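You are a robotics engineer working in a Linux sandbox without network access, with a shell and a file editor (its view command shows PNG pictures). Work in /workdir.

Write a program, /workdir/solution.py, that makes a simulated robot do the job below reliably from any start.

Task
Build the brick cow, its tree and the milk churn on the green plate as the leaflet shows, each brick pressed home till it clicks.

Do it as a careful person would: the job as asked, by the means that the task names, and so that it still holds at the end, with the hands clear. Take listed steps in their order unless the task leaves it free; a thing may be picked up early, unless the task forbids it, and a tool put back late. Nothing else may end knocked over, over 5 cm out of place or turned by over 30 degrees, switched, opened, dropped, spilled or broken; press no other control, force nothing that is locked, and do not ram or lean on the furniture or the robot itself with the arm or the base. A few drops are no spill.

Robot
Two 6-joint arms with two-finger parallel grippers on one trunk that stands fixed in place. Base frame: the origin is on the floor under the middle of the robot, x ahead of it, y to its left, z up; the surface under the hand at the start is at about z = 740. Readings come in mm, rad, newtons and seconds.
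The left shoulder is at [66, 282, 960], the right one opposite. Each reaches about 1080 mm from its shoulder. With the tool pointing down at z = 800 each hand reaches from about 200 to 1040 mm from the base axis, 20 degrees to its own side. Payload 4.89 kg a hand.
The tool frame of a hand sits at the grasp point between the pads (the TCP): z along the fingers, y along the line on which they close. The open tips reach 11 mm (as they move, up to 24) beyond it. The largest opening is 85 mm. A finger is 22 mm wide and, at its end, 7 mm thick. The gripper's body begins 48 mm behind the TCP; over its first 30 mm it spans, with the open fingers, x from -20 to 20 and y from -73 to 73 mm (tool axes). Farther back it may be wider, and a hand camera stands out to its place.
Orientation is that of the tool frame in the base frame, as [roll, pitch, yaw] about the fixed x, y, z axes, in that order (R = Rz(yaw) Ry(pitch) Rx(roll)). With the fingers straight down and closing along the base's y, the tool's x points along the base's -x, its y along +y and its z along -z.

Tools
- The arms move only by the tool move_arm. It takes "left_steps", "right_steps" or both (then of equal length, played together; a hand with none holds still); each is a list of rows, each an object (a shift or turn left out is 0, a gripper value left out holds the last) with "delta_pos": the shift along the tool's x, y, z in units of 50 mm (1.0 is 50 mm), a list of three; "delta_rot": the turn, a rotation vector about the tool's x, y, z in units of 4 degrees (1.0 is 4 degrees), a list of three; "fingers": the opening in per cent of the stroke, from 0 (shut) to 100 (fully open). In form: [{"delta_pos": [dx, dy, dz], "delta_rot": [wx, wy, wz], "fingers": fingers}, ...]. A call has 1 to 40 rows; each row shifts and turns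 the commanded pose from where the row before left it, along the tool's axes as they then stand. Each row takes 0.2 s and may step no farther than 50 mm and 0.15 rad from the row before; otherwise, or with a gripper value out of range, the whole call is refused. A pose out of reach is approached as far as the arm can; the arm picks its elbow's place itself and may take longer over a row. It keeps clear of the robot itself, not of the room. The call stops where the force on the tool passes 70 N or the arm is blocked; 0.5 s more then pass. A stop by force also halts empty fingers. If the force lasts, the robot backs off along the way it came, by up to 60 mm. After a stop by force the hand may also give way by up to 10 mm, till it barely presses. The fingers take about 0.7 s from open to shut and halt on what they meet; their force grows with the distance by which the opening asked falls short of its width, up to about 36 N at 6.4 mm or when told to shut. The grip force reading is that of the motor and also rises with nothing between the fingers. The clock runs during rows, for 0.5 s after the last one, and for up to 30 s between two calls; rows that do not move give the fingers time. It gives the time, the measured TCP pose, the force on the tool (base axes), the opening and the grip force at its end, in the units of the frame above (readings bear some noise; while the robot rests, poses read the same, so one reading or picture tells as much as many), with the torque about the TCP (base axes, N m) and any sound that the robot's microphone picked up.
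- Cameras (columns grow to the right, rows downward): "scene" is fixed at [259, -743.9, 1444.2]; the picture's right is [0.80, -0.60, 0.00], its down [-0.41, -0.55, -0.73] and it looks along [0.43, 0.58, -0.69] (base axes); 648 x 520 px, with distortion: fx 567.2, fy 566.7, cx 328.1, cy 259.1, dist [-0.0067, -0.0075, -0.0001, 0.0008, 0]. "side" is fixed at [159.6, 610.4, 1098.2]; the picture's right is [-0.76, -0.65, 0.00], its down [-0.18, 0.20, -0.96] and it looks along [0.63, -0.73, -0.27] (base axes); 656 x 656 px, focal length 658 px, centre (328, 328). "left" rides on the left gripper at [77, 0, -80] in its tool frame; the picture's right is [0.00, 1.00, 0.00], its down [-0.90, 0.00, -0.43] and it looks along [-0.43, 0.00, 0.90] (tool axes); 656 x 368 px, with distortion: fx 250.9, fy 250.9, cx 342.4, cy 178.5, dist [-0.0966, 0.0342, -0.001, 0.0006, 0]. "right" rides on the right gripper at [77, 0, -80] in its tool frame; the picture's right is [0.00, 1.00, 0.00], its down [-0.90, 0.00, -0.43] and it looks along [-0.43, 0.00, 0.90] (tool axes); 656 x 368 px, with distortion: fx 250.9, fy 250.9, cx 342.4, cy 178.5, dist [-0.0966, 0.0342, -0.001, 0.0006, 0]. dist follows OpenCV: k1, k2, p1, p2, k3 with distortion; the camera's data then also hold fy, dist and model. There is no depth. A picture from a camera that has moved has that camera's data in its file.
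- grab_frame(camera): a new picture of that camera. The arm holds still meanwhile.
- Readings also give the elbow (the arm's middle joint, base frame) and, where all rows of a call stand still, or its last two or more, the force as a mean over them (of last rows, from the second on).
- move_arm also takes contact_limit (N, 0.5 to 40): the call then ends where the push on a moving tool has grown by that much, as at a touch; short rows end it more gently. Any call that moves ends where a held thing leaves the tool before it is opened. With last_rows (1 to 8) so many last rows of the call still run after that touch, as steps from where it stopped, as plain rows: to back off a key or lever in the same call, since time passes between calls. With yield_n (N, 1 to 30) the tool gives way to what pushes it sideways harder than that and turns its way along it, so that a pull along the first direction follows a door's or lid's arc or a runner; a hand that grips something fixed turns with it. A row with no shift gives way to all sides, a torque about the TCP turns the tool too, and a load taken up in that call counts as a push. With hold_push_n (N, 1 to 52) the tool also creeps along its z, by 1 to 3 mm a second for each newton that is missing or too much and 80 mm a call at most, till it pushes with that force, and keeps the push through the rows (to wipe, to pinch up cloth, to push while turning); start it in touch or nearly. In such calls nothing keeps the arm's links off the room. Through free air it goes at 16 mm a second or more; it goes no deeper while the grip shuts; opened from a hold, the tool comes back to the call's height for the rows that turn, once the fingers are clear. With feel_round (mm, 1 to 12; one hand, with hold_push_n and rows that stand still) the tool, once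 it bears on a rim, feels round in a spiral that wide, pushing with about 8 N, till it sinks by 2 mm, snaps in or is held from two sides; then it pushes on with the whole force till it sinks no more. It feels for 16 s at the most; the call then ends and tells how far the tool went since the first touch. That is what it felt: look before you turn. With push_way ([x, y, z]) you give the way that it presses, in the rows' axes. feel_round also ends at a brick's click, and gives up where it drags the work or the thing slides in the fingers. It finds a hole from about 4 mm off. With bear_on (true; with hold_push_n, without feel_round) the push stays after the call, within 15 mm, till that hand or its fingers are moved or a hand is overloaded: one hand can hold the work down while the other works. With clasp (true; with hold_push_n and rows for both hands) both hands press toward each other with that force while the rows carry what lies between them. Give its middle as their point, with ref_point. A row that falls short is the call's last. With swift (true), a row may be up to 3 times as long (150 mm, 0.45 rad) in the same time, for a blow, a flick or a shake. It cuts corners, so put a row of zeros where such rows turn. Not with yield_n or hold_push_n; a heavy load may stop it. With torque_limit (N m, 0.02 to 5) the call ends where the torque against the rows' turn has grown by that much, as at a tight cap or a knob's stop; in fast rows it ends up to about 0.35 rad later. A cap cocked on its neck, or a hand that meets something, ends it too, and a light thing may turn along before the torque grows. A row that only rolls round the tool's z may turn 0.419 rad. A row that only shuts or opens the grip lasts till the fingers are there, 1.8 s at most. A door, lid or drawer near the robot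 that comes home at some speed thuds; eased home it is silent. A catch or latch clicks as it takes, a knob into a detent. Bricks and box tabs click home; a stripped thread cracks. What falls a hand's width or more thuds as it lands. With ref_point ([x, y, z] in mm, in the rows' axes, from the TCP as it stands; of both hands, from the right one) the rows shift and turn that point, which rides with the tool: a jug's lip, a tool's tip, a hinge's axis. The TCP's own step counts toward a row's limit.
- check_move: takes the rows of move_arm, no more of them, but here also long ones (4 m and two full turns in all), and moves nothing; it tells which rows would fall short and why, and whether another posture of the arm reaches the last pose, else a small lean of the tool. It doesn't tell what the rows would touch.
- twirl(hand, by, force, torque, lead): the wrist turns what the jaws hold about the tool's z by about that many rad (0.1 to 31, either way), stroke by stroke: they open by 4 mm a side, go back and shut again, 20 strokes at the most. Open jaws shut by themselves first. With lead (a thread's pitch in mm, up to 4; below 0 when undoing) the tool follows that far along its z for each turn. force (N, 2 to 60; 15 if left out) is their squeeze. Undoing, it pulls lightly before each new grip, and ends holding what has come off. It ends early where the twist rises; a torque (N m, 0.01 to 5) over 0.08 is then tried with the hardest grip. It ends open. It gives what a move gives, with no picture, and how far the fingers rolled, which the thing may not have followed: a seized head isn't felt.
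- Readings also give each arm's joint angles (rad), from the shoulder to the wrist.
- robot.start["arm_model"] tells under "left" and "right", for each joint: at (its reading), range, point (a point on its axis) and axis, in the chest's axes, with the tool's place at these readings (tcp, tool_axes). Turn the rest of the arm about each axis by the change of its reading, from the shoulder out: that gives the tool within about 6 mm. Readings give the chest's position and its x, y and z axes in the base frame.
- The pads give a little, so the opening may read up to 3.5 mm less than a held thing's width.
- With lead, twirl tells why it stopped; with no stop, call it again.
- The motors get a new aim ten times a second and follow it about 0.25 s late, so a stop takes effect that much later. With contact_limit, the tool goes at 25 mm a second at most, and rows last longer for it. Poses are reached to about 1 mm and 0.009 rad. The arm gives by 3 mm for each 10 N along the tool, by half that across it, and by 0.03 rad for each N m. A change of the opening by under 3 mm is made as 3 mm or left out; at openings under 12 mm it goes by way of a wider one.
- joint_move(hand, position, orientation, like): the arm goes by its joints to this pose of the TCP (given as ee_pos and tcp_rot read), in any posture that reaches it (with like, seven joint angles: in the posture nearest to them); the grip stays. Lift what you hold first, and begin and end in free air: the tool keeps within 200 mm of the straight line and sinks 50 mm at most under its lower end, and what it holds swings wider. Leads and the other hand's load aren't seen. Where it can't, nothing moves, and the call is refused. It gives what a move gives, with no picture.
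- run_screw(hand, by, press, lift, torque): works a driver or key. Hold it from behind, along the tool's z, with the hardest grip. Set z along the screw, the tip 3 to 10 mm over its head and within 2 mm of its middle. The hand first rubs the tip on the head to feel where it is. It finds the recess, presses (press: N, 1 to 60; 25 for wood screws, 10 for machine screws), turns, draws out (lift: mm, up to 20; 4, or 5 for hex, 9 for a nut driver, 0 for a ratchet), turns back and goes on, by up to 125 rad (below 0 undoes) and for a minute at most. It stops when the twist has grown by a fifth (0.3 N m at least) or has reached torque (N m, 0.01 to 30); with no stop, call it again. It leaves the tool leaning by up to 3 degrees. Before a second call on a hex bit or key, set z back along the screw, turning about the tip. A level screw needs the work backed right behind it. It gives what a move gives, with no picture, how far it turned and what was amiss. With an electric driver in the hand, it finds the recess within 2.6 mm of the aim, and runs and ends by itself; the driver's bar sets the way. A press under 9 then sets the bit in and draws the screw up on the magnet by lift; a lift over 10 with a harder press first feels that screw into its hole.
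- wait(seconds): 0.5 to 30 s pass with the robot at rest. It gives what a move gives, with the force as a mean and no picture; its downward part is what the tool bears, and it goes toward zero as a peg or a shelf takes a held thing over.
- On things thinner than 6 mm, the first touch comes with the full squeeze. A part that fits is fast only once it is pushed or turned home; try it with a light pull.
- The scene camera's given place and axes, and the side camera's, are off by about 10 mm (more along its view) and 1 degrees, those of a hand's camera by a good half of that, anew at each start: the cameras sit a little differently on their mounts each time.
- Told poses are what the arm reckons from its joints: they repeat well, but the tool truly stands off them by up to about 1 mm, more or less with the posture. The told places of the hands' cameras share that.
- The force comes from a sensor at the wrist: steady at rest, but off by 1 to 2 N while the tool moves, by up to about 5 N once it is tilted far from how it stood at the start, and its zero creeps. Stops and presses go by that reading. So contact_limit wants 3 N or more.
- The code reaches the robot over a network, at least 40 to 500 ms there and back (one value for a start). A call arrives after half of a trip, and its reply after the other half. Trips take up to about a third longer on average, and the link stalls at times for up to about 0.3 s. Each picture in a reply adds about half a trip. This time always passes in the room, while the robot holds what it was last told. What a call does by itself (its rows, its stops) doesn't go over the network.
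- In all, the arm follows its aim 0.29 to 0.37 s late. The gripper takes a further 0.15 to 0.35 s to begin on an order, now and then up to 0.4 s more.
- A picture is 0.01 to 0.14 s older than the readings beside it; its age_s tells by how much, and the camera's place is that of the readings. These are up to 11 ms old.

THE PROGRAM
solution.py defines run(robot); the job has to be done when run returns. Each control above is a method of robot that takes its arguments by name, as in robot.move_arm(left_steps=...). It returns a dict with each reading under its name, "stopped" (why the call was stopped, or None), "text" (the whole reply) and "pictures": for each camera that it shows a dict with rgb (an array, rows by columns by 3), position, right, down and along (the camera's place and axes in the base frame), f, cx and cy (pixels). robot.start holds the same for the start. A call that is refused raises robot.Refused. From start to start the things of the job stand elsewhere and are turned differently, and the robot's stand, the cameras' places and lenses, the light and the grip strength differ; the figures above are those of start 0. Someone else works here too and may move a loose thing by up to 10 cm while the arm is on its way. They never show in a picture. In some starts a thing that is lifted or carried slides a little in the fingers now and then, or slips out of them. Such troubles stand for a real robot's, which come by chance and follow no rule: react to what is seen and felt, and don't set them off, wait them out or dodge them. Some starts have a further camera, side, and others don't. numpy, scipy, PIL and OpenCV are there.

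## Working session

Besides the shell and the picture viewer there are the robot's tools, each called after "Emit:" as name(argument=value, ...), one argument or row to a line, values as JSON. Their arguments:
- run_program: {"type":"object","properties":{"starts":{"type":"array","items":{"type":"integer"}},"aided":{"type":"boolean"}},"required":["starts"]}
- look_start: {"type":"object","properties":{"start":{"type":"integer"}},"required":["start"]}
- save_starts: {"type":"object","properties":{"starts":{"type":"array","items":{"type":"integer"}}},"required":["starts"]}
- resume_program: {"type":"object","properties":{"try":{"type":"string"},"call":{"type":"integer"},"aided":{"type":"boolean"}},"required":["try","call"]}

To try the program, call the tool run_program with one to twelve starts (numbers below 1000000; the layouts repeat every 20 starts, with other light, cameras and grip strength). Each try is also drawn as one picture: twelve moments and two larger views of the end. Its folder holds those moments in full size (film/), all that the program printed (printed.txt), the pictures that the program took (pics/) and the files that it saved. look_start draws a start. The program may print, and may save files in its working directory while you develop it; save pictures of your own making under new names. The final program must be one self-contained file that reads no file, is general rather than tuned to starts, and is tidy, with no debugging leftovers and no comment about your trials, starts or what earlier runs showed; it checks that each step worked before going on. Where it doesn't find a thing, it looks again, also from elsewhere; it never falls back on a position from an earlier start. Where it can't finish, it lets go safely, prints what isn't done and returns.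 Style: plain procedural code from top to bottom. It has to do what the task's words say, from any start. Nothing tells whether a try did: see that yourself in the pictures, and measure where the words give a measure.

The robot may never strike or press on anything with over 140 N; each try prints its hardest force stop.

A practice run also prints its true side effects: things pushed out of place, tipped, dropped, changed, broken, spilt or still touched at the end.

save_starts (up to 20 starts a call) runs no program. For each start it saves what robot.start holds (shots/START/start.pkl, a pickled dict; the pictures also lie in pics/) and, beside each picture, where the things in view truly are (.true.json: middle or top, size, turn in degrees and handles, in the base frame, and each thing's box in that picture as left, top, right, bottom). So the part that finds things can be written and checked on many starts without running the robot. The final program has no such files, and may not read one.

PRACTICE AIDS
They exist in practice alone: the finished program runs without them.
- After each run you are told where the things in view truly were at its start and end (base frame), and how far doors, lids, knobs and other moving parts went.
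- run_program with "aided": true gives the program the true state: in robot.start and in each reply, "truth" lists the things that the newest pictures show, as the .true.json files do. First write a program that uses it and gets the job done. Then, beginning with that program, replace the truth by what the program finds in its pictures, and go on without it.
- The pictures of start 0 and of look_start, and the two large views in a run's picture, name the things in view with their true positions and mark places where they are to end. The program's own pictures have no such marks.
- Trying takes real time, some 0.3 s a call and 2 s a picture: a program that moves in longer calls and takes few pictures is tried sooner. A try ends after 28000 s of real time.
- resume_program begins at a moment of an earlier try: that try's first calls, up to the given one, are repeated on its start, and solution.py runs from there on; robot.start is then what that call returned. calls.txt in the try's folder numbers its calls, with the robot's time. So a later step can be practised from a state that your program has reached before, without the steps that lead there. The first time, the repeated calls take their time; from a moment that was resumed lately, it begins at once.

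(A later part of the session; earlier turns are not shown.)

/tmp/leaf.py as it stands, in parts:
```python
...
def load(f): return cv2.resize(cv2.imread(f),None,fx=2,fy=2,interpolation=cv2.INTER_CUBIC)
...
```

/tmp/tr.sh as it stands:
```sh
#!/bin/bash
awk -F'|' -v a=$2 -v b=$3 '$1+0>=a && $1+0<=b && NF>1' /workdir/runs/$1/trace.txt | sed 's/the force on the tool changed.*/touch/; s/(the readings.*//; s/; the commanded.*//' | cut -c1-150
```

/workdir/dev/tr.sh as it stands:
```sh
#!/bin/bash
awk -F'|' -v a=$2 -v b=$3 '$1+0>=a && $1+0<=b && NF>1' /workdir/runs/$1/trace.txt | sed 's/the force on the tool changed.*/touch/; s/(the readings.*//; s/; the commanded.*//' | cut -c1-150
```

Emit:
run_program(
  starts=[61,62,63,65,68,69,70,71],
  aided=true,
)

```text
start 61: the program ran to its end; ended at 1218 s after 707 calls; force stops 0; side effects: none; picture: runs/023_start61/film.png
truly, at the start (base frame, mm): green base plate middle [757.0, -238.0, 745.0], turned -7.0 degrees; black two-by-two brick middle [842.0, 182.0, 752.0], turned 177.0 degrees; black two-by-two brick middle [734.0, -591.0, 752.0], turned -116.0 degrees; white two-by-two brick middle [608.0, -173.0, 752.0], turned 91.0 degrees; white two-by-two brick middle [547.0, 126.0, 752.0], turned -177.0 degrees; white two-by-six brick middle [687.0, 190.0, 752.0], turned -93.0 degrees; brown two-by-two brick middle [566.0, 208.0, 752.0], turned 122.0 degrees; white two-by-two brick middle [819.0, 80.0, 752.0], turned -118.0 degrees; brown two-by-three brick middle [541.0, -53.0, 752.0], turned -41.0 degrees; white two-by-four building plate middle [523.0, -156.0, 745.0], turned -87.0 degrees; red two-by-three brick middle [694.0, 41.0, 752.0], turned -20.0 degrees; white two-by-four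 brick middle [538.0, -470.0, 752.0], turned -89.0 degrees; brown two-by-four brick middle [616.0, 381.0, 752.0], turned -73.0 degrees; pink two-by-two sloped brick middle [516.0, -379.0, 752.0], turned -148.0 degrees; yellow round brick middle [717.0, -347.0, 752.0], turned 152.0 degrees; yellow round brick middle [683.0, -365.0, 752.0], turned 88.0 degrees
truly, at the end (base frame, mm): green base plate middle [762.0, -203.0, 745.0], turned -5.0 degrees; black two-by-two brick middle [780.0, -173.0, 758.0], turned 175.0 degrees; black two-by-two brick middle [844.0, -178.0, 758.0], turned -95.0 degrees; white two-by-two brick middle [844.0, -178.0, 777.0], turned 85.0 degrees; white two-by-two brick middle [780.0, -173.0, 777.0], turned 176.0 degrees; white two-by-six brick middle [812.0, -175.0, 797.0], turned 175.0 degrees; brown two-by-two brick middle [844.0, -178.0, 816.0], turned 86.0 degrees; white two-by-two brick middle [812.0, -175.0, 816.0], turned 175.0 degrees; brown two-by-three brick middle [772.0, -172.0, 816.0], turned -4.0 degrees; white two-by-four building plate middle [828.0, -176.0, 829.0], turned 175.0 degrees; red two-by-three brick middle [772.0, -172.0, 835.0], turned -4.0 degrees; white two-by-four brick middle [764.0, -171.0, 854.0], turned -5.0 degrees; brown two-by-four brick middle [780.0, -172.0, 873.0], turned 85.0 degrees; pink two-by-two sloped brick middle [748.0, -170.0, 873.0], turned 175.0 degrees; yellow round brick middle [771.0, -195.0, 893.0], turned -166.0 degrees; yellow round brick middle [774.0, -148.0, 893.0], turned 83.0 degrees
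88|157 !search [735.00 -591.00]
131|224 !FAULT dragged plate to [760.48 -203.37 739.23 -0.29 0.03 176.28]
141|245 !put back black 2x2
158|275 !plate found [760.00 -203.00 739.83 0.00 0.00 176.28]
168|297 !put back black 2x2
246|441 !FAULT crowded white 2x6 brown 2x4
268|490 !FAULT aim off 1.59
285|515 !no click white 2x6
299|533 !no click from above white 2x6
404|704 !FAULT aim off 1.20
469|809 !no click white 2x4
526|899 !FAULT wrong lean
562|959 !FAULT aim off 1.81
568|968 !no click yellow round
568|968 !put back yellow round
The cow, the tree and the churn are built.
calls 708 real s 781

start 62: the program ran to its end; ended at 959 s after 635 calls; force stops 0; side effects: none; picture: runs/023_start62/film.png
truly, at the start (base frame, mm): green base plate middle [739.0, -240.0, 745.0], turned 5.0 degrees; black two-by-two brick middle [533.0, -205.0, 752.0], turned 116.0 degrees; black two-by-two brick middle [473.0, -107.0, 752.0], turned 135.0 degrees; white two-by-two brick middle [772.0, -90.0, 752.0], turned 75.0 degrees; white two-by-two brick middle [703.0, -9.0, 752.0], turned 46.0 degrees; white two-by-six brick middle [592.0, 134.0, 752.0], turned 64.0 degrees; brown two-by-two brick middle [650.0, 281.0, 752.0], turned -30.0 degrees; white two-by-two brick middle [501.0, 333.0, 752.0], turned -142.0 degrees; brown two-by-three brick middle [488.0, 49.0, 752.0], turned 133.0 degrees; white two-by-four building plate middle [572.0, -90.0, 745.0], turned 139.0 degrees; red two-by-three brick middle [670.0, -126.0, 752.0], turned 93.0 degrees; white two-by-four brick middle [577.0, -576.0, 752.0], turned 67.0 degrees; brown two-by-four brick middle [775.0, 190.0, 752.0], turned 127.0 degrees; pink two-by-two sloped brick middle [521.0,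 -280.0, 752.0], turned -26.0 degrees; yellow round brick middle [497.0, -367.0, 752.0], turned 156.0 degrees; yellow round brick middle [748.0, -612.0, 752.0], turned -85.0 degrees
truly, at the end (base frame, mm): green base plate middle [716.0, -232.0, 745.0], turned 6.0 degrees; black two-by-two brick middle [792.0, -192.0, 758.0], turned 96.0 degrees; black two-by-two brick middle [729.0, -198.0, 758.0], turned 96.0 degrees; white two-by-two brick middle [729.0, -198.0, 777.0], turned 96.0 degrees; white two-by-two brick middle [792.0, -192.0, 777.0], turned 6.0 degrees; white two-by-six brick middle [761.0, -195.0, 796.0], turned 6.0 degrees; brown two-by-two brick middle [792.0, -192.0, 816.0], turned 6.0 degrees; white two-by-two brick middle [761.0, -195.0, 816.0], turned 96.0 degrees; brown two-by-three brick middle [721.0, -199.0, 816.0], turned -174.0 degrees; white two-by-four building plate middle [777.0, -193.0, 829.0], turned -174.0 degrees; red two-by-three brick middle [721.0, -199.0, 835.0], turned 6.0 degrees; white two-by-four brick middle [713.0, -200.0, 854.0], turned -174.0 degrees; brown two-by-four brick middle [729.0, -199.0, 873.0], turned -84.0 degrees; pink two-by-two sloped brick middle [697.0, -202.0, 873.0], turned -174.0 degrees; yellow round brick middle [723.0, -223.0, 893.0], turned 158.0 degrees; yellow round brick middle [718.0, -176.0, 893.0], turned -35.0 degrees
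153|218 !FAULT aim off 1.05
175|254 !FAULT crowded white 2x6 brown 2x4
252|382 !FAULT dragged plate to [714.07 -230.62 739.49 -0.47 -0.24 -173.16]
274|424 !put back white 2x2
288|448 !put back white 2x2
305|471 !plate found [713.00 -231.00 739.62 -0.00 -0.00 -173.03]
446|676 !FAULT wrong lean
532|808 !FAULT aim off 1.85
542|821 !no click grey round
556|840 !no click grey round
The cow, the tree and the churn are built.
calls 636 real s 653

start 63: the program ran to its end; ended at 1291 s after 866 calls; force stops 0; side effects: none; picture: runs/023_start63/film.png
truly, at the start (base frame, mm): green base plate middle [762.0, -158.0, 745.0], turned -93.0 degrees; black two-by-two brick middle [646.0, -135.0, 752.0], turned -118.0 degrees; black two-by-two brick middle [642.0, -304.0, 752.0], turned 130.0 degrees; white two-by-two brick middle [878.0, -377.0, 752.0], turned 23.0 degrees; white two-by-two brick middle [816.0, 83.0, 752.0], turned -141.0 degrees; white two-by-six brick middle [871.0, 302.0, 752.0], turned -167.0 degrees; brown two-by-two brick middle [892.0, 137.0, 752.0], turned 177.0 degrees; white two-by-two brick middle [922.0, 47.0, 752.0], turned -25.0 degrees; brown two-by-three brick middle [635.0, 47.0, 752.0], turned 73.0 degrees; white two-by-four building plate middle [631.0, 157.0, 745.0], turned -54.0 degrees; red two-by-three brick middle [731.0, 14.0, 752.0], turned -2.0 degrees; white two-by-four brick middle [828.0, -577.0, 752.0], turned 51.0 degrees; brown two-by-four brick middle [734.0, 316.0, 752.0], turned 74.0 degrees; pink two-by-two sloped brick middle [625.0, -230.0, 752.0], turned 80.0 degrees; yellow round brick middle [891.0, -326.0, 752.0], turned -152.0 degrees; yellow round brick middle [731.0, -575.0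, 752.0], turned 155.0 degrees
truly, at the end (base frame, mm): green base plate middle [741.0, -145.0, 745.0], turned -85.0 degrees; black two-by-two brick middle [708.0, -132.0, 758.0], turned -85.0 degrees; black two-by-two brick middle [702.0, -68.0, 758.0], turned 95.0 degrees; white two-by-two brick middle [702.0, -68.0, 777.0], turned 5.0 degrees; white two-by-two brick middle [708.0, -132.0, 777.0], turned -85.0 degrees; white two-by-six brick middle [705.0, -100.0, 797.0], turned 95.0 degrees; brown two-by-two brick middle [703.0, -68.0, 816.0], turned -175.0 degrees; white two-by-two brick middle [705.0, -100.0, 816.0], turned 5.0 degrees; brown two-by-three brick middle [709.0, -140.0, 816.0], turned 95.0 degrees; white two-by-four building plate middle [704.0, -84.0, 829.0], turned -85.0 degrees; red two-by-three brick middle [709.0, -140.0, 835.0], turned -85.0 degrees; white two-by-four brick middle [710.0, -148.0, 854.0], turned 95.0 degrees; brown two-by-four brick middle [709.0, -132.0, 873.0], turned -175.0 degrees; pink two-by-two sloped brick middle [711.0, -164.0, 874.0], turned -85.0 degrees; yellow round brick middle [733.0, -137.0, 892.0], turned -134.0 degrees; yellow round brick middle [686.0, -142.0, 893.0], turned 177.0 degrees
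83|119 !search [642.00 -304.00]
144|201 !FAULT aim off 2.43
154|214 !no click white 2x2
166|227 !no click from above white 2x2
221|308 !FAULT crowded white 2x6 brown 2x4
243|350 !put back white 2x6
302|439 !FAULT dragged plate to [739.66 -146.57 739.65 -0.11 -0.02 -85.38]
311|453 !put back white 2x2
328|478 !plate found [739.00 -147.00 739.60 0.00 0.00 -85.69]
339|501 !dropped white 2x2
339|501 !search [718.80 -124.40]
351|512 !voted white 2x2 [760.00 -90.00 775.60] 4.52
363|532 !lying white 2x2 [760.00 -90.00 771.60] 8.10 misfit 2.96 centre [759.27 -90.14 762.42] up [0.07 -0.00 1.00] x [0.93 0.36 -0.06]
363|532 !righting right width 31.80 approach [-0.01 0.03 -1.00] release [0.00 0.00 -1.00] up [0.06 0.02 1.00] at [859.33 9.74 740.56]
386|570 !plate found [739.00 -147.00 739.60 0.00 0.00 -85.67]
546|806 !FAULT wrong lean
601|893 !dropped brown round
601|893 !search [777.30 -207.10]
614|904 !voted brown round [780.00 -210.00 771.60] 3.19
626|925 !lying brown round [784.00 -210.00 759.60] 8.44 misfit 25.83 centre [783.13 -205.77 758.05] up [-0.10 -0.15 0.98] x [0.96 0.24 0.13]
626|925 !righting right width 31.77 approach [0.10 0.15 -0.98] release [-0.00 0.00 -1.00] up [0.00 -0.00 1.00] at [860.00 -310.00 739.60]
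648|969 !plate found [740.00 -146.00 739.60 0.00 0.00 -85.61]
761|1144 !FAULT aim off 2.45
775|1163 !no click lime 4x4 plate
788|1179 !no click from above lime 4x4 plate
818|1224 !FAULT aim off 2.20
828|1238 !no click lime 2x2
841|1257 !no click from above lime 2x2
The cow, the tree and the churn are built.
calls 867 real s 853

start 65: the program ran to its end; ended at 1189 s after 645 calls; force stops 0; side effects: none; picture: runs/023_start65/film.png
truly, at the start (base frame, mm): green base plate middle [845.0, -119.0, 745.0], turned -117.0 degrees; black two-by-two brick middle [707.0, -11.0, 752.0], turned 95.0 degrees; black two-by-two brick middle [820.0, -315.0, 752.0], turned 153.0 degrees; white two-by-two brick middle [757.0, -601.0, 752.0], turned -29.0 degrees; white two-by-two brick middle [672.0, 285.0, 752.0], turned -172.0 degrees; white two-by-six brick middle [960.0, 198.0, 752.0], turned -4.0 degrees; brown two-by-two brick middle [758.0, 78.0, 752.0], turned -80.0 degrees; white two-by-two brick middle [815.0, 126.0, 752.0], turned -14.0 degrees; brown two-by-three brick middle [817.0, 245.0, 752.0], turned 65.0 degrees; white two-by-four building plate middle [836.0, 378.0, 745.0], turned 107.0 degrees; red two-by-three brick middle [894.0, 92.0, 752.0], turned 53.0 degrees; white two-by-four brick middle [742.0, -305.0, 752.0], turned 5.0 degrees; brown two-by-four brick middle [646.0, 111.0, 752.0], turned -33.0 degrees; pink two-by-two sloped brick middle [888.0, -270.0, 752.0], turned -111.0 degrees; yellow round brick middle [674.0, -456.0, 752.0], turned -172.0 degrees; yellow round brick middle [723.0, -460.0, 752.0], turned -91.0 degrees
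truly, at the end (base frame, mm): green base plate middle [860.0, -120.0, 745.0], turned -105.0 degrees; black two-by-two brick middle [850.0, -35.0, 758.0], turned 75.0 degrees; black two-by-two brick middle [833.0, -96.0, 758.0], turned 165.0 degrees; white two-by-two brick middle [850.0, -35.0, 777.0], turned -15.0 degrees; white two-by-two brick middle [842.0, -65.0, 816.0], turned -105.0 degrees; white two-by-six brick middle [842.0, -65.0, 797.0], turned 75.0 degrees; brown two-by-two brick middle [850.0, -35.0, 816.0], turned -105.0 degrees; white two-by-two brick middle [833.0, -96.0, 777.0], turned -15.0 degrees; brown two-by-three brick middle [831.0, -104.0, 816.0], turned 75.0 degrees; white two-by-four building plate middle [846.0, -50.0, 829.0], turned -105.0 degrees; red two-by-three brick middle [831.0, -104.0, 835.0], turned 75.0 degrees; white two-by-four brick middle [829.0, -112.0, 854.0], turned 75.0 degrees; brown two-by-four brick middle [833.0, -96.0, 873.0], turned -15.0 degrees; pink two-by-two sloped brick middle [825.0, -127.0, 873.0], turned -105.0 degrees; yellow round brick middle [808.0, -98.0, 893.0], turned -127.0 degrees; yellow round brick middle [854.0, -110.0, 893.0], turned -75.0 degrees
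163|288 !FAULT no crowding
184|333 !FAULT aim off 1.91
201|360 !no click white 2x6
215|379 !no click from above white 2x6
417|760 !FAULT dragged plate to [859.44 -119.02 739.33 -0.02 -0.08 -105.72]
426|779 !put back brown 2x4
443|807 !plate found [859.00 -119.00 739.50 -0.00 -0.00 -105.53]
479|872 !FAULT wrong lean
634|1169 !FAULT aim off 1.15
The cow, the tree and the churn are built.
calls 646 real s 764

start 68: the program ran to its end; ended at 1128 s after 670 calls; force stops 0; side effects: none; picture: runs/023_start68/film.png
truly, at the start (base frame, mm): green base plate middle [708.0, -101.0, 745.0], turned -89.0 degrees; black two-by-two brick middle [590.0, -64.0, 752.0], turned -22.0 degrees; black two-by-two brick middle [713.0, -523.0, 752.0], turned -150.0 degrees; white two-by-two brick middle [819.0, -261.0, 752.0], turned -73.0 degrees; white two-by-two brick middle [901.0, 234.0, 752.0], turned 46.0 degrees; white two-by-six brick middle [840.0, -131.0, 752.0], turned -116.0 degrees; brown two-by-two brick middle [834.0, 16.0, 752.0], turned -17.0 degrees; white two-by-two brick middle [696.0, 253.0, 752.0], turned -92.0 degrees; brown two-by-three brick middle [613.0, 328.0, 752.0], turned -170.0 degrees; white two-by-four building plate middle [853.0, 95.0, 745.0], turned 103.0 degrees; red two-by-three brick middle [697.0, 82.0, 752.0], turned 6.0 degrees; white two-by-four brick middle [615.0, -462.0, 752.0], turned 29.0 degrees; brown two-by-four brick middle [628.0, 153.0, 752.0], turned -81.0 degrees; pink two-by-two sloped brick middle [844.0, -386.0, 752.0], turned 28.0 degrees; yellow round brick middle [727.0, -262.0, 752.0], turned -174.0 degrees; yellow round brick middle [814.0, -207.0, 752.0], turned 150.0 degrees
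truly, at the end (base frame, mm): green base plate middle [763.0, -56.0, 745.0], turned -90.0 degrees; black two-by-two brick middle [731.0, -40.0, 758.0], turned 0.0 degrees; black two-by-two brick middle [730.0, 23.0, 758.0], turned -90.0 degrees; white two-by-two brick middle [731.0, 23.0, 777.0], turned -90.0 degrees; white two-by-two brick middle [731.0, -9.0, 816.0], turned 0.0 degrees; white two-by-six brick middle [731.0, -9.0, 797.0], turned -90.0 degrees; brown two-by-two brick middle [731.0, 23.0, 816.0], turned 0.0 degrees; white two-by-two brick middle [731.0, -40.0, 777.0], turned -90.0 degrees; brown two-by-three brick middle [731.0, -49.0, 816.0], turned 90.0 degrees; white two-by-four building plate middle [731.0, 7.0, 829.0], turned 90.0 degrees; red two-by-three brick middle [731.0, -49.0, 835.0], turned 90.0 degrees; white two-by-four brick middle [731.0, -57.0, 854.0], turned 90.0 degrees; brown two-by-four brick middle [732.0, -41.0, 873.0], turned 0.0 degrees; pink two-by-two sloped brick middle [732.0, -72.0, 873.0], turned -90.0 degrees; yellow round brick middle [708.0, -49.0, 893.0], turned -176.0 degrees; yellow round brick middle [756.0, -48.0, 892.0], turned -179.0 degrees
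178|302 !FAULT crowded white 2x6 brown 2x4
250|420 !FAULT dragged plate to [765.04 -59.24 740.36 -0.03 -0.08 -88.60]
260|442 !put back white 2x2
277|470 !plate found [763.00 -59.00 739.89 0.00 0.00 -89.10]
324|552 !FAULT aim off 1.38
336|570 !no click red 2x3
437|731 !FAULT wrong lean
477|790 !no click yellow round
477|790 !put back yellow round
522|863 !FAULT aim off 1.34
528|872 !no click yellow round
528|872 !put back yellow round
580|968 !put back grey round
The cow, the tree and the churn are built.
calls 671 real s 736

start 69: the program ran to its end; ended at 1079 s after 717 calls; force stops 0; side effects: none; picture: runs/023_start69/film.png
truly, at the start (base frame, mm): green base plate middle [600.0, -33.0, 745.0], turned -165.0 degrees; black two-by-two brick middle [658.0, 100.0, 752.0], turned -71.0 degrees; black two-by-two brick middle [758.0, -1.0, 752.0], turned -51.0 degrees; white two-by-two brick middle [562.0, -165.0, 752.0], turned -118.0 degrees; white two-by-two brick middle [820.0, 433.0, 752.0], turned -102.0 degrees; white two-by-six brick middle [835.0, -72.0, 752.0], turned 178.0 degrees; brown two-by-two brick middle [628.0, 166.0, 752.0], turned -76.0 degrees; white two-by-two brick middle [550.0, 485.0, 752.0], turned 165.0 degrees; brown two-by-three brick middle [576.0, 101.0, 752.0], turned -169.0 degrees; white two-by-four building plate middle [881.0, 139.0, 745.0], turned -29.0 degrees; red two-by-three brick middle [754.0, 134.0, 752.0], turned 47.0 degrees; white two-by-four brick middle [582.0, -264.0, 752.0], turned 101.0 degrees; brown two-by-four brick middle [733.0, 401.0, 752.0], turned 17.0 degrees; pink two-by-two sloped brick middle [691.0, -287.0, 752.0], turned -69.0 degrees; yellow round brick middle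 [522.0, -221.0, 752.0], turned 38.0 degrees; yellow round brick middle [532.0, -277.0, 752.0], turned -78.0 degrees
truly, at the end (base frame, mm): green base plate middle [605.0, 10.0, 745.0], turned -169.0 degrees; black two-by-two brick middle [678.0, 57.0, 758.0], turned -79.0 degrees; black two-by-two brick middle [615.0, 44.0, 758.0], turned -79.0 degrees; white two-by-two brick middle [678.0, 57.0, 777.0], turned -79.0 degrees; white two-by-two brick middle [615.0, 44.0, 777.0], turned -79.0 degrees; white two-by-six brick middle [646.0, 51.0, 797.0], turned -169.0 degrees; brown two-by-two brick middle [678.0, 57.0, 816.0], turned -79.0 degrees; white two-by-two brick middle [646.0, 51.0, 816.0], turned -169.0 degrees; brown two-by-three brick middle [607.0, 43.0, 816.0], turned -169.0 degrees; white two-by-four building plate middle [662.0, 54.0, 829.0], turned 11.0 degrees; red two-by-three brick middle [607.0, 43.0, 835.0], turned 11.0 degrees; white two-by-four brick middle [599.0, 41.0, 854.0], turned -169.0 degrees; brown two-by-four brick middle [615.0, 45.0, 873.0], turned -79.0 degrees; pink two-by-two sloped brick middle [583.0, 38.0, 873.0], turned -169.0 degrees; yellow round brick middle [612.0, 20.0, 893.0], turned 79.0 degrees; yellow round brick middle [602.0, 67.0, 893.0], turned -37.0 degrees
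162|240 !FAULT aim off 1.11
174|256 !no click white 2x2
196|291 !FAULT crowded white 2x6 brown 2x4
209|319 !dropped white 2x6
209|319 !search [820.30 29.80]
379|566 !FAULT dragged plate to [605.53 8.87 739.38 -0.44 -0.18 -169.68]
389|586 !put back brown 2x4
406|610 !plate found [606.00 9.00 739.30 -0.00 -0.00 -169.23]
415|627 !FAULT aim off 2.27
437|654 !no click brown 2x4
449|668 !no click from above brown 2x4
483|721 !FAULT wrong lean
637|973 !dropped lime 2x2
637|973 !search [728.70 -181.10]
659|1001 !dropped lime 2x2
659|1001 !search [628.40 -131.00]
681|1029 !dropped lime 2x2
681|1029 !search [614.50 -89.30]
The cow, the tree and the churn are built.
calls 718 real s 717

start 70: the program ran to its end; ended at 1131 s after 830 calls; force stops 0; side effects: none; picture: runs/023_start70/film.png
truly, at the start (base frame, mm): green base plate middle [663.0, -253.0, 745.0], turned 97.0 degrees; black two-by-two brick middle [580.0, -87.0, 752.0], turned -60.0 degrees; black two-by-two brick middle [486.0, -287.0, 752.0], turned 171.0 degrees; white two-by-two brick middle [585.0, -543.0, 752.0], turned -138.0 degrees; white two-by-two brick middle [487.0, 153.0, 752.0], turned -136.0 degrees; white two-by-six brick middle [465.0, 41.0, 752.0], turned -9.0 degrees; brown two-by-two brick middle [479.0, -73.0, 752.0], turned 74.0 degrees; white two-by-two brick middle [656.0, -80.0, 752.0], turned 20.0 degrees; brown two-by-three brick middle [590.0, 50.0, 752.0], turned -90.0 degrees; white two-by-four building plate middle [704.0, 203.0, 745.0], turned 127.0 degrees; red two-by-three brick middle [514.0, -164.0, 752.0], turned -174.0 degrees; white two-by-four brick middle [440.0, -547.0, 752.0], turned 80.0 degrees; brown two-by-four brick middle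 [501.0, 330.0, 752.0], turned -179.0 degrees; pink two-by-two sloped brick middle [567.0, -450.0, 752.0], turned 9.0 degrees; yellow round brick middle [411.0, -294.0, 752.0], turned -4.0 degrees; yellow round brick middle [545.0, -220.0, 752.0], turned 45.0 degrees
truly, at the end (base frame, mm): green base plate middle [661.0, -281.0, 745.0], turned 90.0 degrees; black two-by-two brick middle [629.0, -265.0, 758.0], turned -90.0 degrees; black two-by-two brick middle [629.0, -201.0, 758.0], turned 180.0 degrees; white two-by-two brick middle [629.0, -233.0, 816.0], turned 0.0 degrees; white two-by-two brick middle [629.0, -265.0, 777.0], turned 180.0 degrees; white two-by-six brick middle [629.0, -233.0, 797.0], turned -90.0 degrees; brown two-by-two brick middle [630.0, -201.0, 816.0], turned 90.0 degrees; white two-by-two brick middle [629.0, -201.0, 777.0], turned 0.0 degrees; brown two-by-three brick middle [629.0, -273.0, 816.0], turned -90.0 degrees; white two-by-four building plate middle [630.0, -217.0, 829.0], turned 90.0 degrees; red two-by-three brick middle [629.0, -273.0, 835.0], turned -90.0 degrees; white two-by-four brick middle [630.0, -281.0, 854.0], turned -90.0 degrees; brown two-by-four brick middle [630.0, -265.0, 873.0], turned 180.0 degrees; pink two-by-two sloped brick middle [630.0, -297.0, 873.0], turned -90.0 degrees; yellow round brick middle [606.0, -273.0, 893.0], turned -4.0 degrees; yellow round brick middle [654.0, -273.0, 892.0], turned 75.0 degrees
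90|129 !FAULT aim off 1.43
100|142 !no click black 2x2
112|155 !no click from above black 2x2
140|193 !FAULT dragged plate to [660.30 -284.52 739.66 -0.07 -0.08 -90.39]
149|206 !put back black 2x2
166|227 !plate found [659.00 -284.00 739.65 -0.00 -0.00 -90.01]
239|330 !FAULT crowded white 2x6 brown 2x4
248|344 !FAULT aim off 1.73
263|362 !no click white 2x6
398|553 !no click white 2x4 plate
423|591 !FAULT aim off 2.09
437|608 !no click white 2x4
450|625 !no click from above white 2x4
474|656 !no plan brown 2x4
562|767 !FAULT wrong lean
584|795 !firm up {'click': 13, 'pop': 1} 1
601|814 !firm up {'click': 13, 'pop': 1} 1
601|814 !no click pink slope
632|848 !firm up {'click': 13, 'pop': 1} 1
648|866 !firm up {'click': 13, 'pop': 1} 1
648|866 !no click pink slope
752|1023 !dropped brown round
752|1023 !search [691.30 -158.00]
The cow, the tree and the churn are built.
calls 831 real s 779

start 71: the program ran to its end; ended at 3773 s after 2206 calls; force stops 1, the hardest at 70 N; side effects: none; picture: runs/023_start71/film.png
truly, at the start (base frame, mm): green base plate middle [586.0, -73.0, 745.0], turned -87.0 degrees; black two-by-two brick middle [453.0, -99.0, 752.0], turned -77.0 degrees; black two-by-two brick middle [752.0, 23.0, 752.0], turned -99.0 degrees; white two-by-two brick middle [670.0, -301.0, 752.0], turned 119.0 degrees; white two-by-two brick middle [508.0, 126.0, 752.0], turned -102.0 degrees; white two-by-six brick middle [537.0, 248.0, 752.0], turned -81.0 degrees; brown two-by-two brick middle [551.0, 391.0, 752.0], turned 20.0 degrees; white two-by-two brick middle [488.0, 461.0, 752.0], turned -66.0 degrees; brown two-by-three brick middle [468.0, 239.0, 752.0], turned 143.0 degrees; white two-by-four building plate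 middle [681.0, 111.0, 745.0], turned 11.0 degrees; red two-by-three brick middle [845.0, 190.0, 752.0], turned -50.0 degrees; white two-by-four brick middle [508.0, -543.0, 752.0], turned 87.0 degrees; brown two-by-four brick middle [815.0, 282.0, 752.0], turned 173.0 degrees; pink two-by-two sloped brick middle [581.0, -352.0, 752.0], turned -74.0 degrees; yellow round brick middle [693.0, -151.0, 752.0], turned 107.0 degrees; yellow round brick middle [714.0, -402.0, 752.0], turned 31.0 degrees
truly, at the end (base frame, mm): green base plate middle [704.0, 96.0, 753.0], turned -57.0 degrees; black two-by-two brick middle [775.0, 47.0, 760.0], turned -57.0 degrees; black two-by-two brick middle [688.0, 276.0, 752.0], turned -83.0 degrees; white two-by-two brick middle [670.0, -301.0, 752.0], turned 119.0 degrees; white two-by-two brick middle [508.0, 126.0, 752.0], turned -102.0 degrees; white two-by-six brick middle [537.0, 248.0, 752.0], turned -81.0 degrees; brown two-by-two brick middle [551.0, 391.0, 752.0], turned 20.0 degrees; white two-by-two brick middle [488.0, 461.0, 752.0], turned -66.0 degrees; brown two-by-three brick middle [468.0, 239.0, 752.0], turned 143.0 degrees; white two-by-four building plate middle [646.0, 120.0, 745.0], turned 53.0 degrees; red two-by-three brick middle [845.0, 190.0, 752.0], turned -50.0 degrees; white two-by-four brick middle [508.0, -543.0, 752.0], turned 87.0 degrees; brown two-by-four brick middle [815.0, 282.0, 752.0], turned 173.0 degrees; pink two-by-two sloped brick middle [581.0, -352.0, 752.0], turned -74.0 degrees; yellow round brick middle [693.0, -151.0, 752.0], turned 107.0 degrees; yellow round brick middle [714.0, -402.0, 752.0], turned 31.0 degrees
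6 !plate found [704.00 96.00 739.73 0.00 0.00 123.67]
1396|2426 !voted white 2x4 plate [1028.00 -450.00 743.73] 0.98
1448|2502 !voted white 2x4 plate [1124.00 -626.00 775.73] 0.16
1500|2581 !voted white 2x4 plate [1116.00 -594.00 775.73] 1.28
1513|2614 !lying white 2x4 plate [1100.00 -594.00 811.73] 5.60 misfit 87.03 centre [904.77 -636.20 787.14] up [-0.65 0.65 0.40] x [0.31 -0.26 0.91]
1523|2641 !put back black 2x2
1540|2672 !plate found [705.00 95.00 739.73 0.00 0.00 123.48]
1540|2672 !voted white 2x4 plate [1024.00 -446.00 743.73] 0.98
1592|2747 !voted white 2x4 plate [1120.00 -626.00 775.73] 0.23
1644|2825 !voted white 2x4 plate [984.00 -758.00 775.73] 0.95
1653|2851 !put back black 2x2
1670|2881 !plate found [704.00 96.00 739.73 0.00 0.00 123.67]
1670|2881 !voted white 2x4 plate [1028.00 -450.00 743.73] 0.98
1722|2957 !voted white 2x4 plate [1124.00 -622.00 775.73] 0.12
1774|3036 !voted white 2x4 plate [1120.00 -594.00 775.73] 1.13
1787|3070 !lying white 2x4 plate [1096.00 -594.00 811.73] 5.57 misfit 91.08 centre [898.94 -642.53 764.67] up [0.96 -0.28 -0.08] x [0.23 0.89 -0.39]
1797|3096 !put back black 2x2
1814|3126 !plate found [704.00 95.00 739.73 0.00 0.00 123.74]
1814|3126 !voted white 2x4 plate [1028.00 -450.00 743.73] 0.98
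1866|3201 !voted white 2x4 plate [1120.00 -626.00 775.73] 0.23
1918|3279 !voted white 2x4 plate [1120.00 -594.00 775.73] 1.13
1931|3312 !lying white 2x4 plate [1100.00 -598.00 811.73] 5.59 misfit 88.89 centre [916.84 -655.70 787.28] up [0.97 -0.22 0.06] x [-0.09 -0.11 0.99]
1941|3338 !put back black 2x2
1958|3368 !plate found [704.00 96.00 739.73 0.00 0.00 123.63]
1958|3368 !voted white 2x4 plate [1028.00 -454.00 743.73] 0.98
2010|3443 !voted white 2x4 plate [1124.00 -594.00 775.73] 0.21
2062|3522 !voted white 2x4 plate [988.00 -758.00 775.73] 0.96
2071|3546 !put back black 2x2
2088|3574 !plate found [705.00 96.00 739.73 0.00 0.00 123.70]
2088|3574 !voted white 2x4 plate [1028.00 -450.00 743.73] 0.98
2140|3653 !voted white 2x4 plate [1124.00 -626.00 775.73] 0.14
2192|3731 !voted white 2x4 plate [1120.00 -594.00 775.73] 1.08
2205|3765 !lying white 2x4 plate [1100.00 -594.00 811.73] 5.60 misfit 90.23 centre [883.55 -630.26 769.41] up [0.98 0.05 0.21] x [-0.06 1.00 0.04]
Not done: black 2x2, white 2x2, white 2x2, white 2x6, brown 2x2, white 2x2, brown 2x3, red 2x3, white 2x4 plate, white 2x4, brown 2x4, pink slope, yellow round, yellow round, brown round, grey round, brown round, lime 4x4 plate, lime 2x2
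calls 2207 real s 2213
```

```bash
cd /workdir && dev/tr.sh 023_start71 80 260 | cut -c1-140
```

```text
81|127 calibrated right [2.91 7.29 7.31 -0.05 -0.58 0.66] plate [586.10 -72.53 739.36 -0.11 -0.17 92.74] worst [0.17 0.13 0.27 0.09 0.09 0.0
81|127 stock 20 20 of 20 []
81|127 PLAN 0 black 2x2 right direct 0.29 at [453.00 -99.00] grasp [0.00 0.00 0.00] tilt 0.00
83|153 sight black 2x2 scan 0.65 fit 0.92 moved [0.37 0.36 -0.26 0.06]
87|161 gripped 31.50 43.60 off [0.19 -0.40 -0.21 -0.09 -0.14 -0.02] seen [-0.44 -0.00 -0.11] 0.87 free [1.92 -2.31 -1.73]
90|167 held dx 0.01 [-0.04 -0.12] 0.84 free [0.52 -0.97 -0.88]
90|167 plate [0.31 -0.33 -0.02 0.08 -0.08 0.02] fit 1.00
90|167 rim 0
90|167 seat [-0.00 0.01 0.01] 1.00
93|173 hover [0.37 0.14 6.43 -0.29 -0.27 0.08] 0.40 0.00
95|176 hover [0.09 0.03 7.23 -0.12 0.24 -0.04] 0.10 0.00
96|177  press 6.00 h 3.32 F 5.90 side [-0.12 1.40] xy [0.12 -0.20]
97|179  press 8.00 h 3.02 F 9.50 side [-0.36 2.50] xy [0.12 -0.30]
98|180  press 10.00 h 1.22 F 9.20 side [-0.77 2.22] xy [0.01 -0.29]
99|182 reply click None
99|182  press 12.00 h 0.32 F 11.70 side [-3.22 1.24] xy [0.21 -0.30]
109|202 !FAULT dragged plate to [591.23 -26.52 739.45 -0.00 -0.18 104.03]
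109|202 PLAN 1 black 2x2 right direct 0.36 at [752.00 24.00] grasp [0.00 0.00 -90.01] tilt 0.00
111|204 sight black 2x2 scan 0.70 fit 0.92 moved [-0.44 0.04 -0.51 -2.63]
115|211 gripped 31.50 43.40 off [0.33 0.33 -0.05 0.09 0.05 -0.13] seen [0.46 -0.09 -0.04] 0.73 free [4.03 -3.58 -1.97]
118|217 held dx 0.04 [-0.05 -0.03] 0.86 free [1.07 -0.49 -0.97]
118|217 plate [3.25 -0.90 0.16 -0.02 0.04 -1.43] fit 0.23
118|217 !put back black 2x2
120|224 set down [-0.25 0.79 0.51 0.06 0.07 -0.05] [0.20 2.00 2.30]
135|245 !plate found [590.00 -27.00 739.73 0.00 0.00 104.24]
135|245 stock 0 19 of 19 []
135|245 PLAN 1 black 2x2 right direct 0.31 at [752.00 24.00] grasp [0.00 0.00 -90.01] tilt 0.00
137|249 sight black 2x2 scan 0.00 fit 0.36 moved [16.49 -12.02 -0.01 12.56]
137|249 !search [752.00 24.00]
149|265 stock 1 19 of 19 []
149|265 PLAN 1 black 2x2 right direct 0.32 at [763.00 77.00] grasp [0.00 0.00 -90.01] tilt 0.00
151|268 sight black 2x2 scan 0.74 fit 0.85 moved [-0.48 -0.16 -0.49 1.13]
155|276 gripped 31.50 43.50 off [0.26 0.20 0.33 -0.06 -0.23 0.13] seen [0.10 0.02 -0.02] 0.70 free [1.94 -2.02 -1.12]
158|281 held dx -0.16 [-0.00 -0.08] 0.82 free [0.61 -0.70 -0.76]
158|281 plate [-0.12 -0.28 -0.26 0.04 -0.08 -0.32] fit 0.98
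158|281 rim 0
158|281 seat [0.01 0.03 -0.02] 1.00
160|284 reply None stopped in row 1 (right hand): the held thing left the tool
162|288 !dropped black 2x2
162|288 !search [624.90 -34.60]
174|304 stock 1 18 of 19 ['black 2x2']
174|304 !voted black 2x2 [628.00 -34.00 763.73] 3.69
186|328 !lying black 2x2 [628.00 -34.00 759.73] 8.95 misfit 22.29 centre [627.15 -32.22 759.27] up [-0.17 0.98 0.05] x [-0.16 -0.08 0.98]
186|328 !righting left width 31.80 approach [0.23 -0.47 -0.85] release [0.42 0.57 -0.71] up [0.12 0.16 0.98] at [749.25 2.42 742.99]
190|342 reached [0.35 -0.44 0.03 0.04 -0.28 -0.15]
191|344 pinched 32.50
194|353 reply None stopped in row 12 (left hand): touch
194|353 set down [4.71 0.58 -3.92 -0.02 0.09 0.11] [-1.00 -1.10 0.80]
209|376 !plate found [634.00 19.00 739.73 0.00 0.00 82.88]
221|392 stock 0 16 of 19 ['black 2x2', 'white 2x4 plate', 'brown round']
221|392 !voted black 2x2 [752.00 1.00 755.73] 3.48
233|416 !lying black 2x2 [752.00 1.00 755.73] 8.71 misfit 29.28 centre [749.83 1.32 752.50] up [-0.60 -0.79 -0.14] x [0.78 -0.61 0.12]
233|416 !righting left width 31.80 approach [0.51 0.50 -0.70] release [0.10 -0.70 -0.71] up [0.02 -0.14 0.99] at [761.81 156.74 742.02]
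236|425 reached [0.12 -0.22 0.17 0.11 0.03 -0.02]
237|428 pinched 31.50
240|438 set down [1.76 0.27 2.10 -0.07 0.02 0.13] [1.40 -1.60 1.50]
255|460 stock 1 17 of 19 ['white 2x4 plate', 'brown round']
255|460 !voted white 2x4 plate [696.00 117.00 743.73] 3.63
```

```bash
cd /workdir && cat dev/crop.py; ls runs/023_start71/pics | grep png | sed -n '62,100p' | tr '\n' ' '; python3 - <<'EOF'
import pickle,numpy as np
L=pickle.load(open('/workdir/runs/023_start71/log.pkl','rb'))
for i in list(range(158,163))+list(range(186,200)):
    n,k,r=L[i]
    h='left' if 'left_steps' in k or k.get('camera')=='left' else 'right'
    print(i,n,h,len(k.get(h+'_steps',[])),np.round(r[h+'_ee_pos'],1),np.round(r[h+'_wrist_force'],1),r[h+'_gripper_width'],r.get('heard'),str(r['stopped'])[:50])
    t=r.get('truth')
    if t and n=='grab_frame':
        for x in (t['things'] if isinstance(t,dict) else t):
            if 'green' in x['name'] or 'black' in x['name']: print('     ',x['name'],x['centre'],x['yaw'],x['tilt'])
EOF
```

```text
import sys,pickle,glob,cv2,numpy as np
def pic(run,call):
    L=pickle.load(open(f'/workdir/runs/{run}/log.pkl','rb'))
    F=[f for f in sorted(glob.glob(f'/workdir/runs/{run}/pics/*.png'),key=lambda f:int(f.split('/')[-1].split('_')[0])) if '/000_' not in f]
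    G=[i for i,l in enumerate(L) if l[0]=='grab_frame']
    k=max(j for j,g in enumerate(G) if g<=call)
    return cv2.imread(F[k])
if __name__=='__main__':
    x0,y0,x1,y1,z,cols=map(float,sys.argv[1].split(','));ims=[]
    for a in sys.argv[2:]:
        if ':' in a: run,a=a.split(':')
        im=cv2.resize(pic(run,int(a))[int(y0):int(y1),int(x0):int(x1)],None,fx=z,fy=z,interpolation=cv2.INTER_CUBIC)
        cv2.putText(im,a,(3,14),0,0.5,(255,0,255),1);ims.append(im)
    cols=int(cols)
    while len(ims)%cols: ims.append(0*ims[0])
    cv2.imwrite('/tmp/crop.png',np.vstack([np.hstack(ims[i:i+cols]) for i in range(0,len(ims),cols)]))
1048_right.png 104_right.png 1050_right.png 1052_right.png 1054_right.png 1056_right.png 1058_right.png 1060_right.png 1062_right.png 1064_right.png 1068_left.png 1070_left.png 1072_left.png 1074_left.png 1076_left.png 1078_left.png 1080_left.png 1082_left.png 1084_left.png 1086_left.png 1089_right.png 108_right.png 1091_right.png 1093_right.png 1095_right.png 1097_right.png 1099_right.png 1101_right.png 1103_right.png 1105_right.png 1107_right.png 1109_right.png 1111_right.png 1113_right.png 1115_right.png 1117_right.png 1120_left.png 1122_left.png 1124_left.png Traceback (most recent call last):
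  File "<stdin>", line 6, in <module>
KeyError: 'right_ee_pos'
```

```bash
cd /workdir && python3 - <<'EOF'
import pickle,numpy as np
L=pickle.load(open('/workdir/runs/023_start71/log.pkl','rb'))
for i in list(range(158,163))+list(range(185,200)):
    n,k,r=L[i]
    h='left' if 'left_steps' in k or k.get('camera')=='left' else 'right'
    if n=='move_arm': print(i,h,len(k.get(h+'_steps',[])),np.round(r[h+'_ee_pos'],1),np.round(r[h+'_wrist_force'],1),r[h+'_gripper_width'],r.get('heard'),str(r['stopped'])[:50])
    t=r.get('truth')
    if t and n=='grab_frame':
        for x in (t['things'] if isinstance(t,dict) else t):
            if 'green' in x['name'] or 'black' in x['name']: print('     ',i,x['name'],x['centre'],x['yaw'],x['tilt'])
EOF
python3 dev/crop.py 128,60,528,368,1.2,3 023_start71:176 178 180 184 186 200
```

```text
      158 green base plate [590.0, -27.0, 745.0] -76.0 0
      158 black two-by-two brick [641.0, -97.0, 758.0] -76.0 0
      158 black two-by-two brick [663.0, -25.0, 788.0] -76.0 0
159 right 2 [624.9 -34.3 806.7] [-0.5  0.1 -0.6] 24.1 None None
160 right 3 [625.1 -34.2 806.5] [-0.7  0.6 -0.3] 0.0 None stopped in row 1 (right hand): the held thing left
161 right 1 [625.1 -34.2 806.5] [-0.4  0.7 -0.4] 38.8 None None
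162 right 4 [624.9 -34.6 838.7] [-0.1  0.5 -0.5] 38.8 None None
185 right 10 [632.6 -21.3 849.3] [-0.1  1.1  0. ] 85.0 None None
      186 green base plate [590.0, -27.0, 745.0] -76.0 0
      186 black two-by-two brick [641.0, -97.0, 758.0] -76.0 0
      186 black two-by-two brick [626.0, -35.0, 762.0] -76.0 3
187 right 16 [ 500.4 -540.5  999.2] [-0.4  0.1 -0.4] 85.0 None None
188 left 14 [613.1  -5.2 858.5] [ 1.1 -1.1  0.4] 54.2 None None
189 left 3 [613.4  -5.  807.8] [ 1.4 -1.6  0.9] 54.2 None None
190 left 8 [620.9 -20.1 780.6] [ 1.3 -1.8  0.8] 54.2 None None
191 left 1 [620.8 -19.9 781.3] [ 1.6 -1.8  3.8] 32.5 None None
192 left 5 [614.1  -5.  807.4] [ 1.5 -1.9 -0.7] 32.5 None None
193 left 15 [740.2 -10.5 817.7] [-1.1 -1.7 -1.1] 31.8 None None
194 left 13 [740.8  -9.9 778.6] [-1.  -1.1  0.8] 31.8 None stopped in row 12 (left hand): the force on the to
195 left 1 [740.8  -9.9 778.5] [-0.7 -1.6 -0.5] 39.5 None None
196 left 4 [740.3  -9.6 810.2] [-1.1 -2.1 -0.5] 39.5 None None
197 left 3 [740.8  -9.5 860.9] [-1.  -1.7  0.3] 39.5 None None
198 left 19 [ 520.1 -107.8  929.5] [ 0.5 -0.2  0.5] 85.0 None None
      199 green base plate [631.0, 16.0, 758.0] -96.0 8
      199 black two-by-two brick [655.0, -68.0, 760.0] -96.0 8
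      199 black two-by-two brick [748.0, 1.0, 756.0] 54.0 90
```

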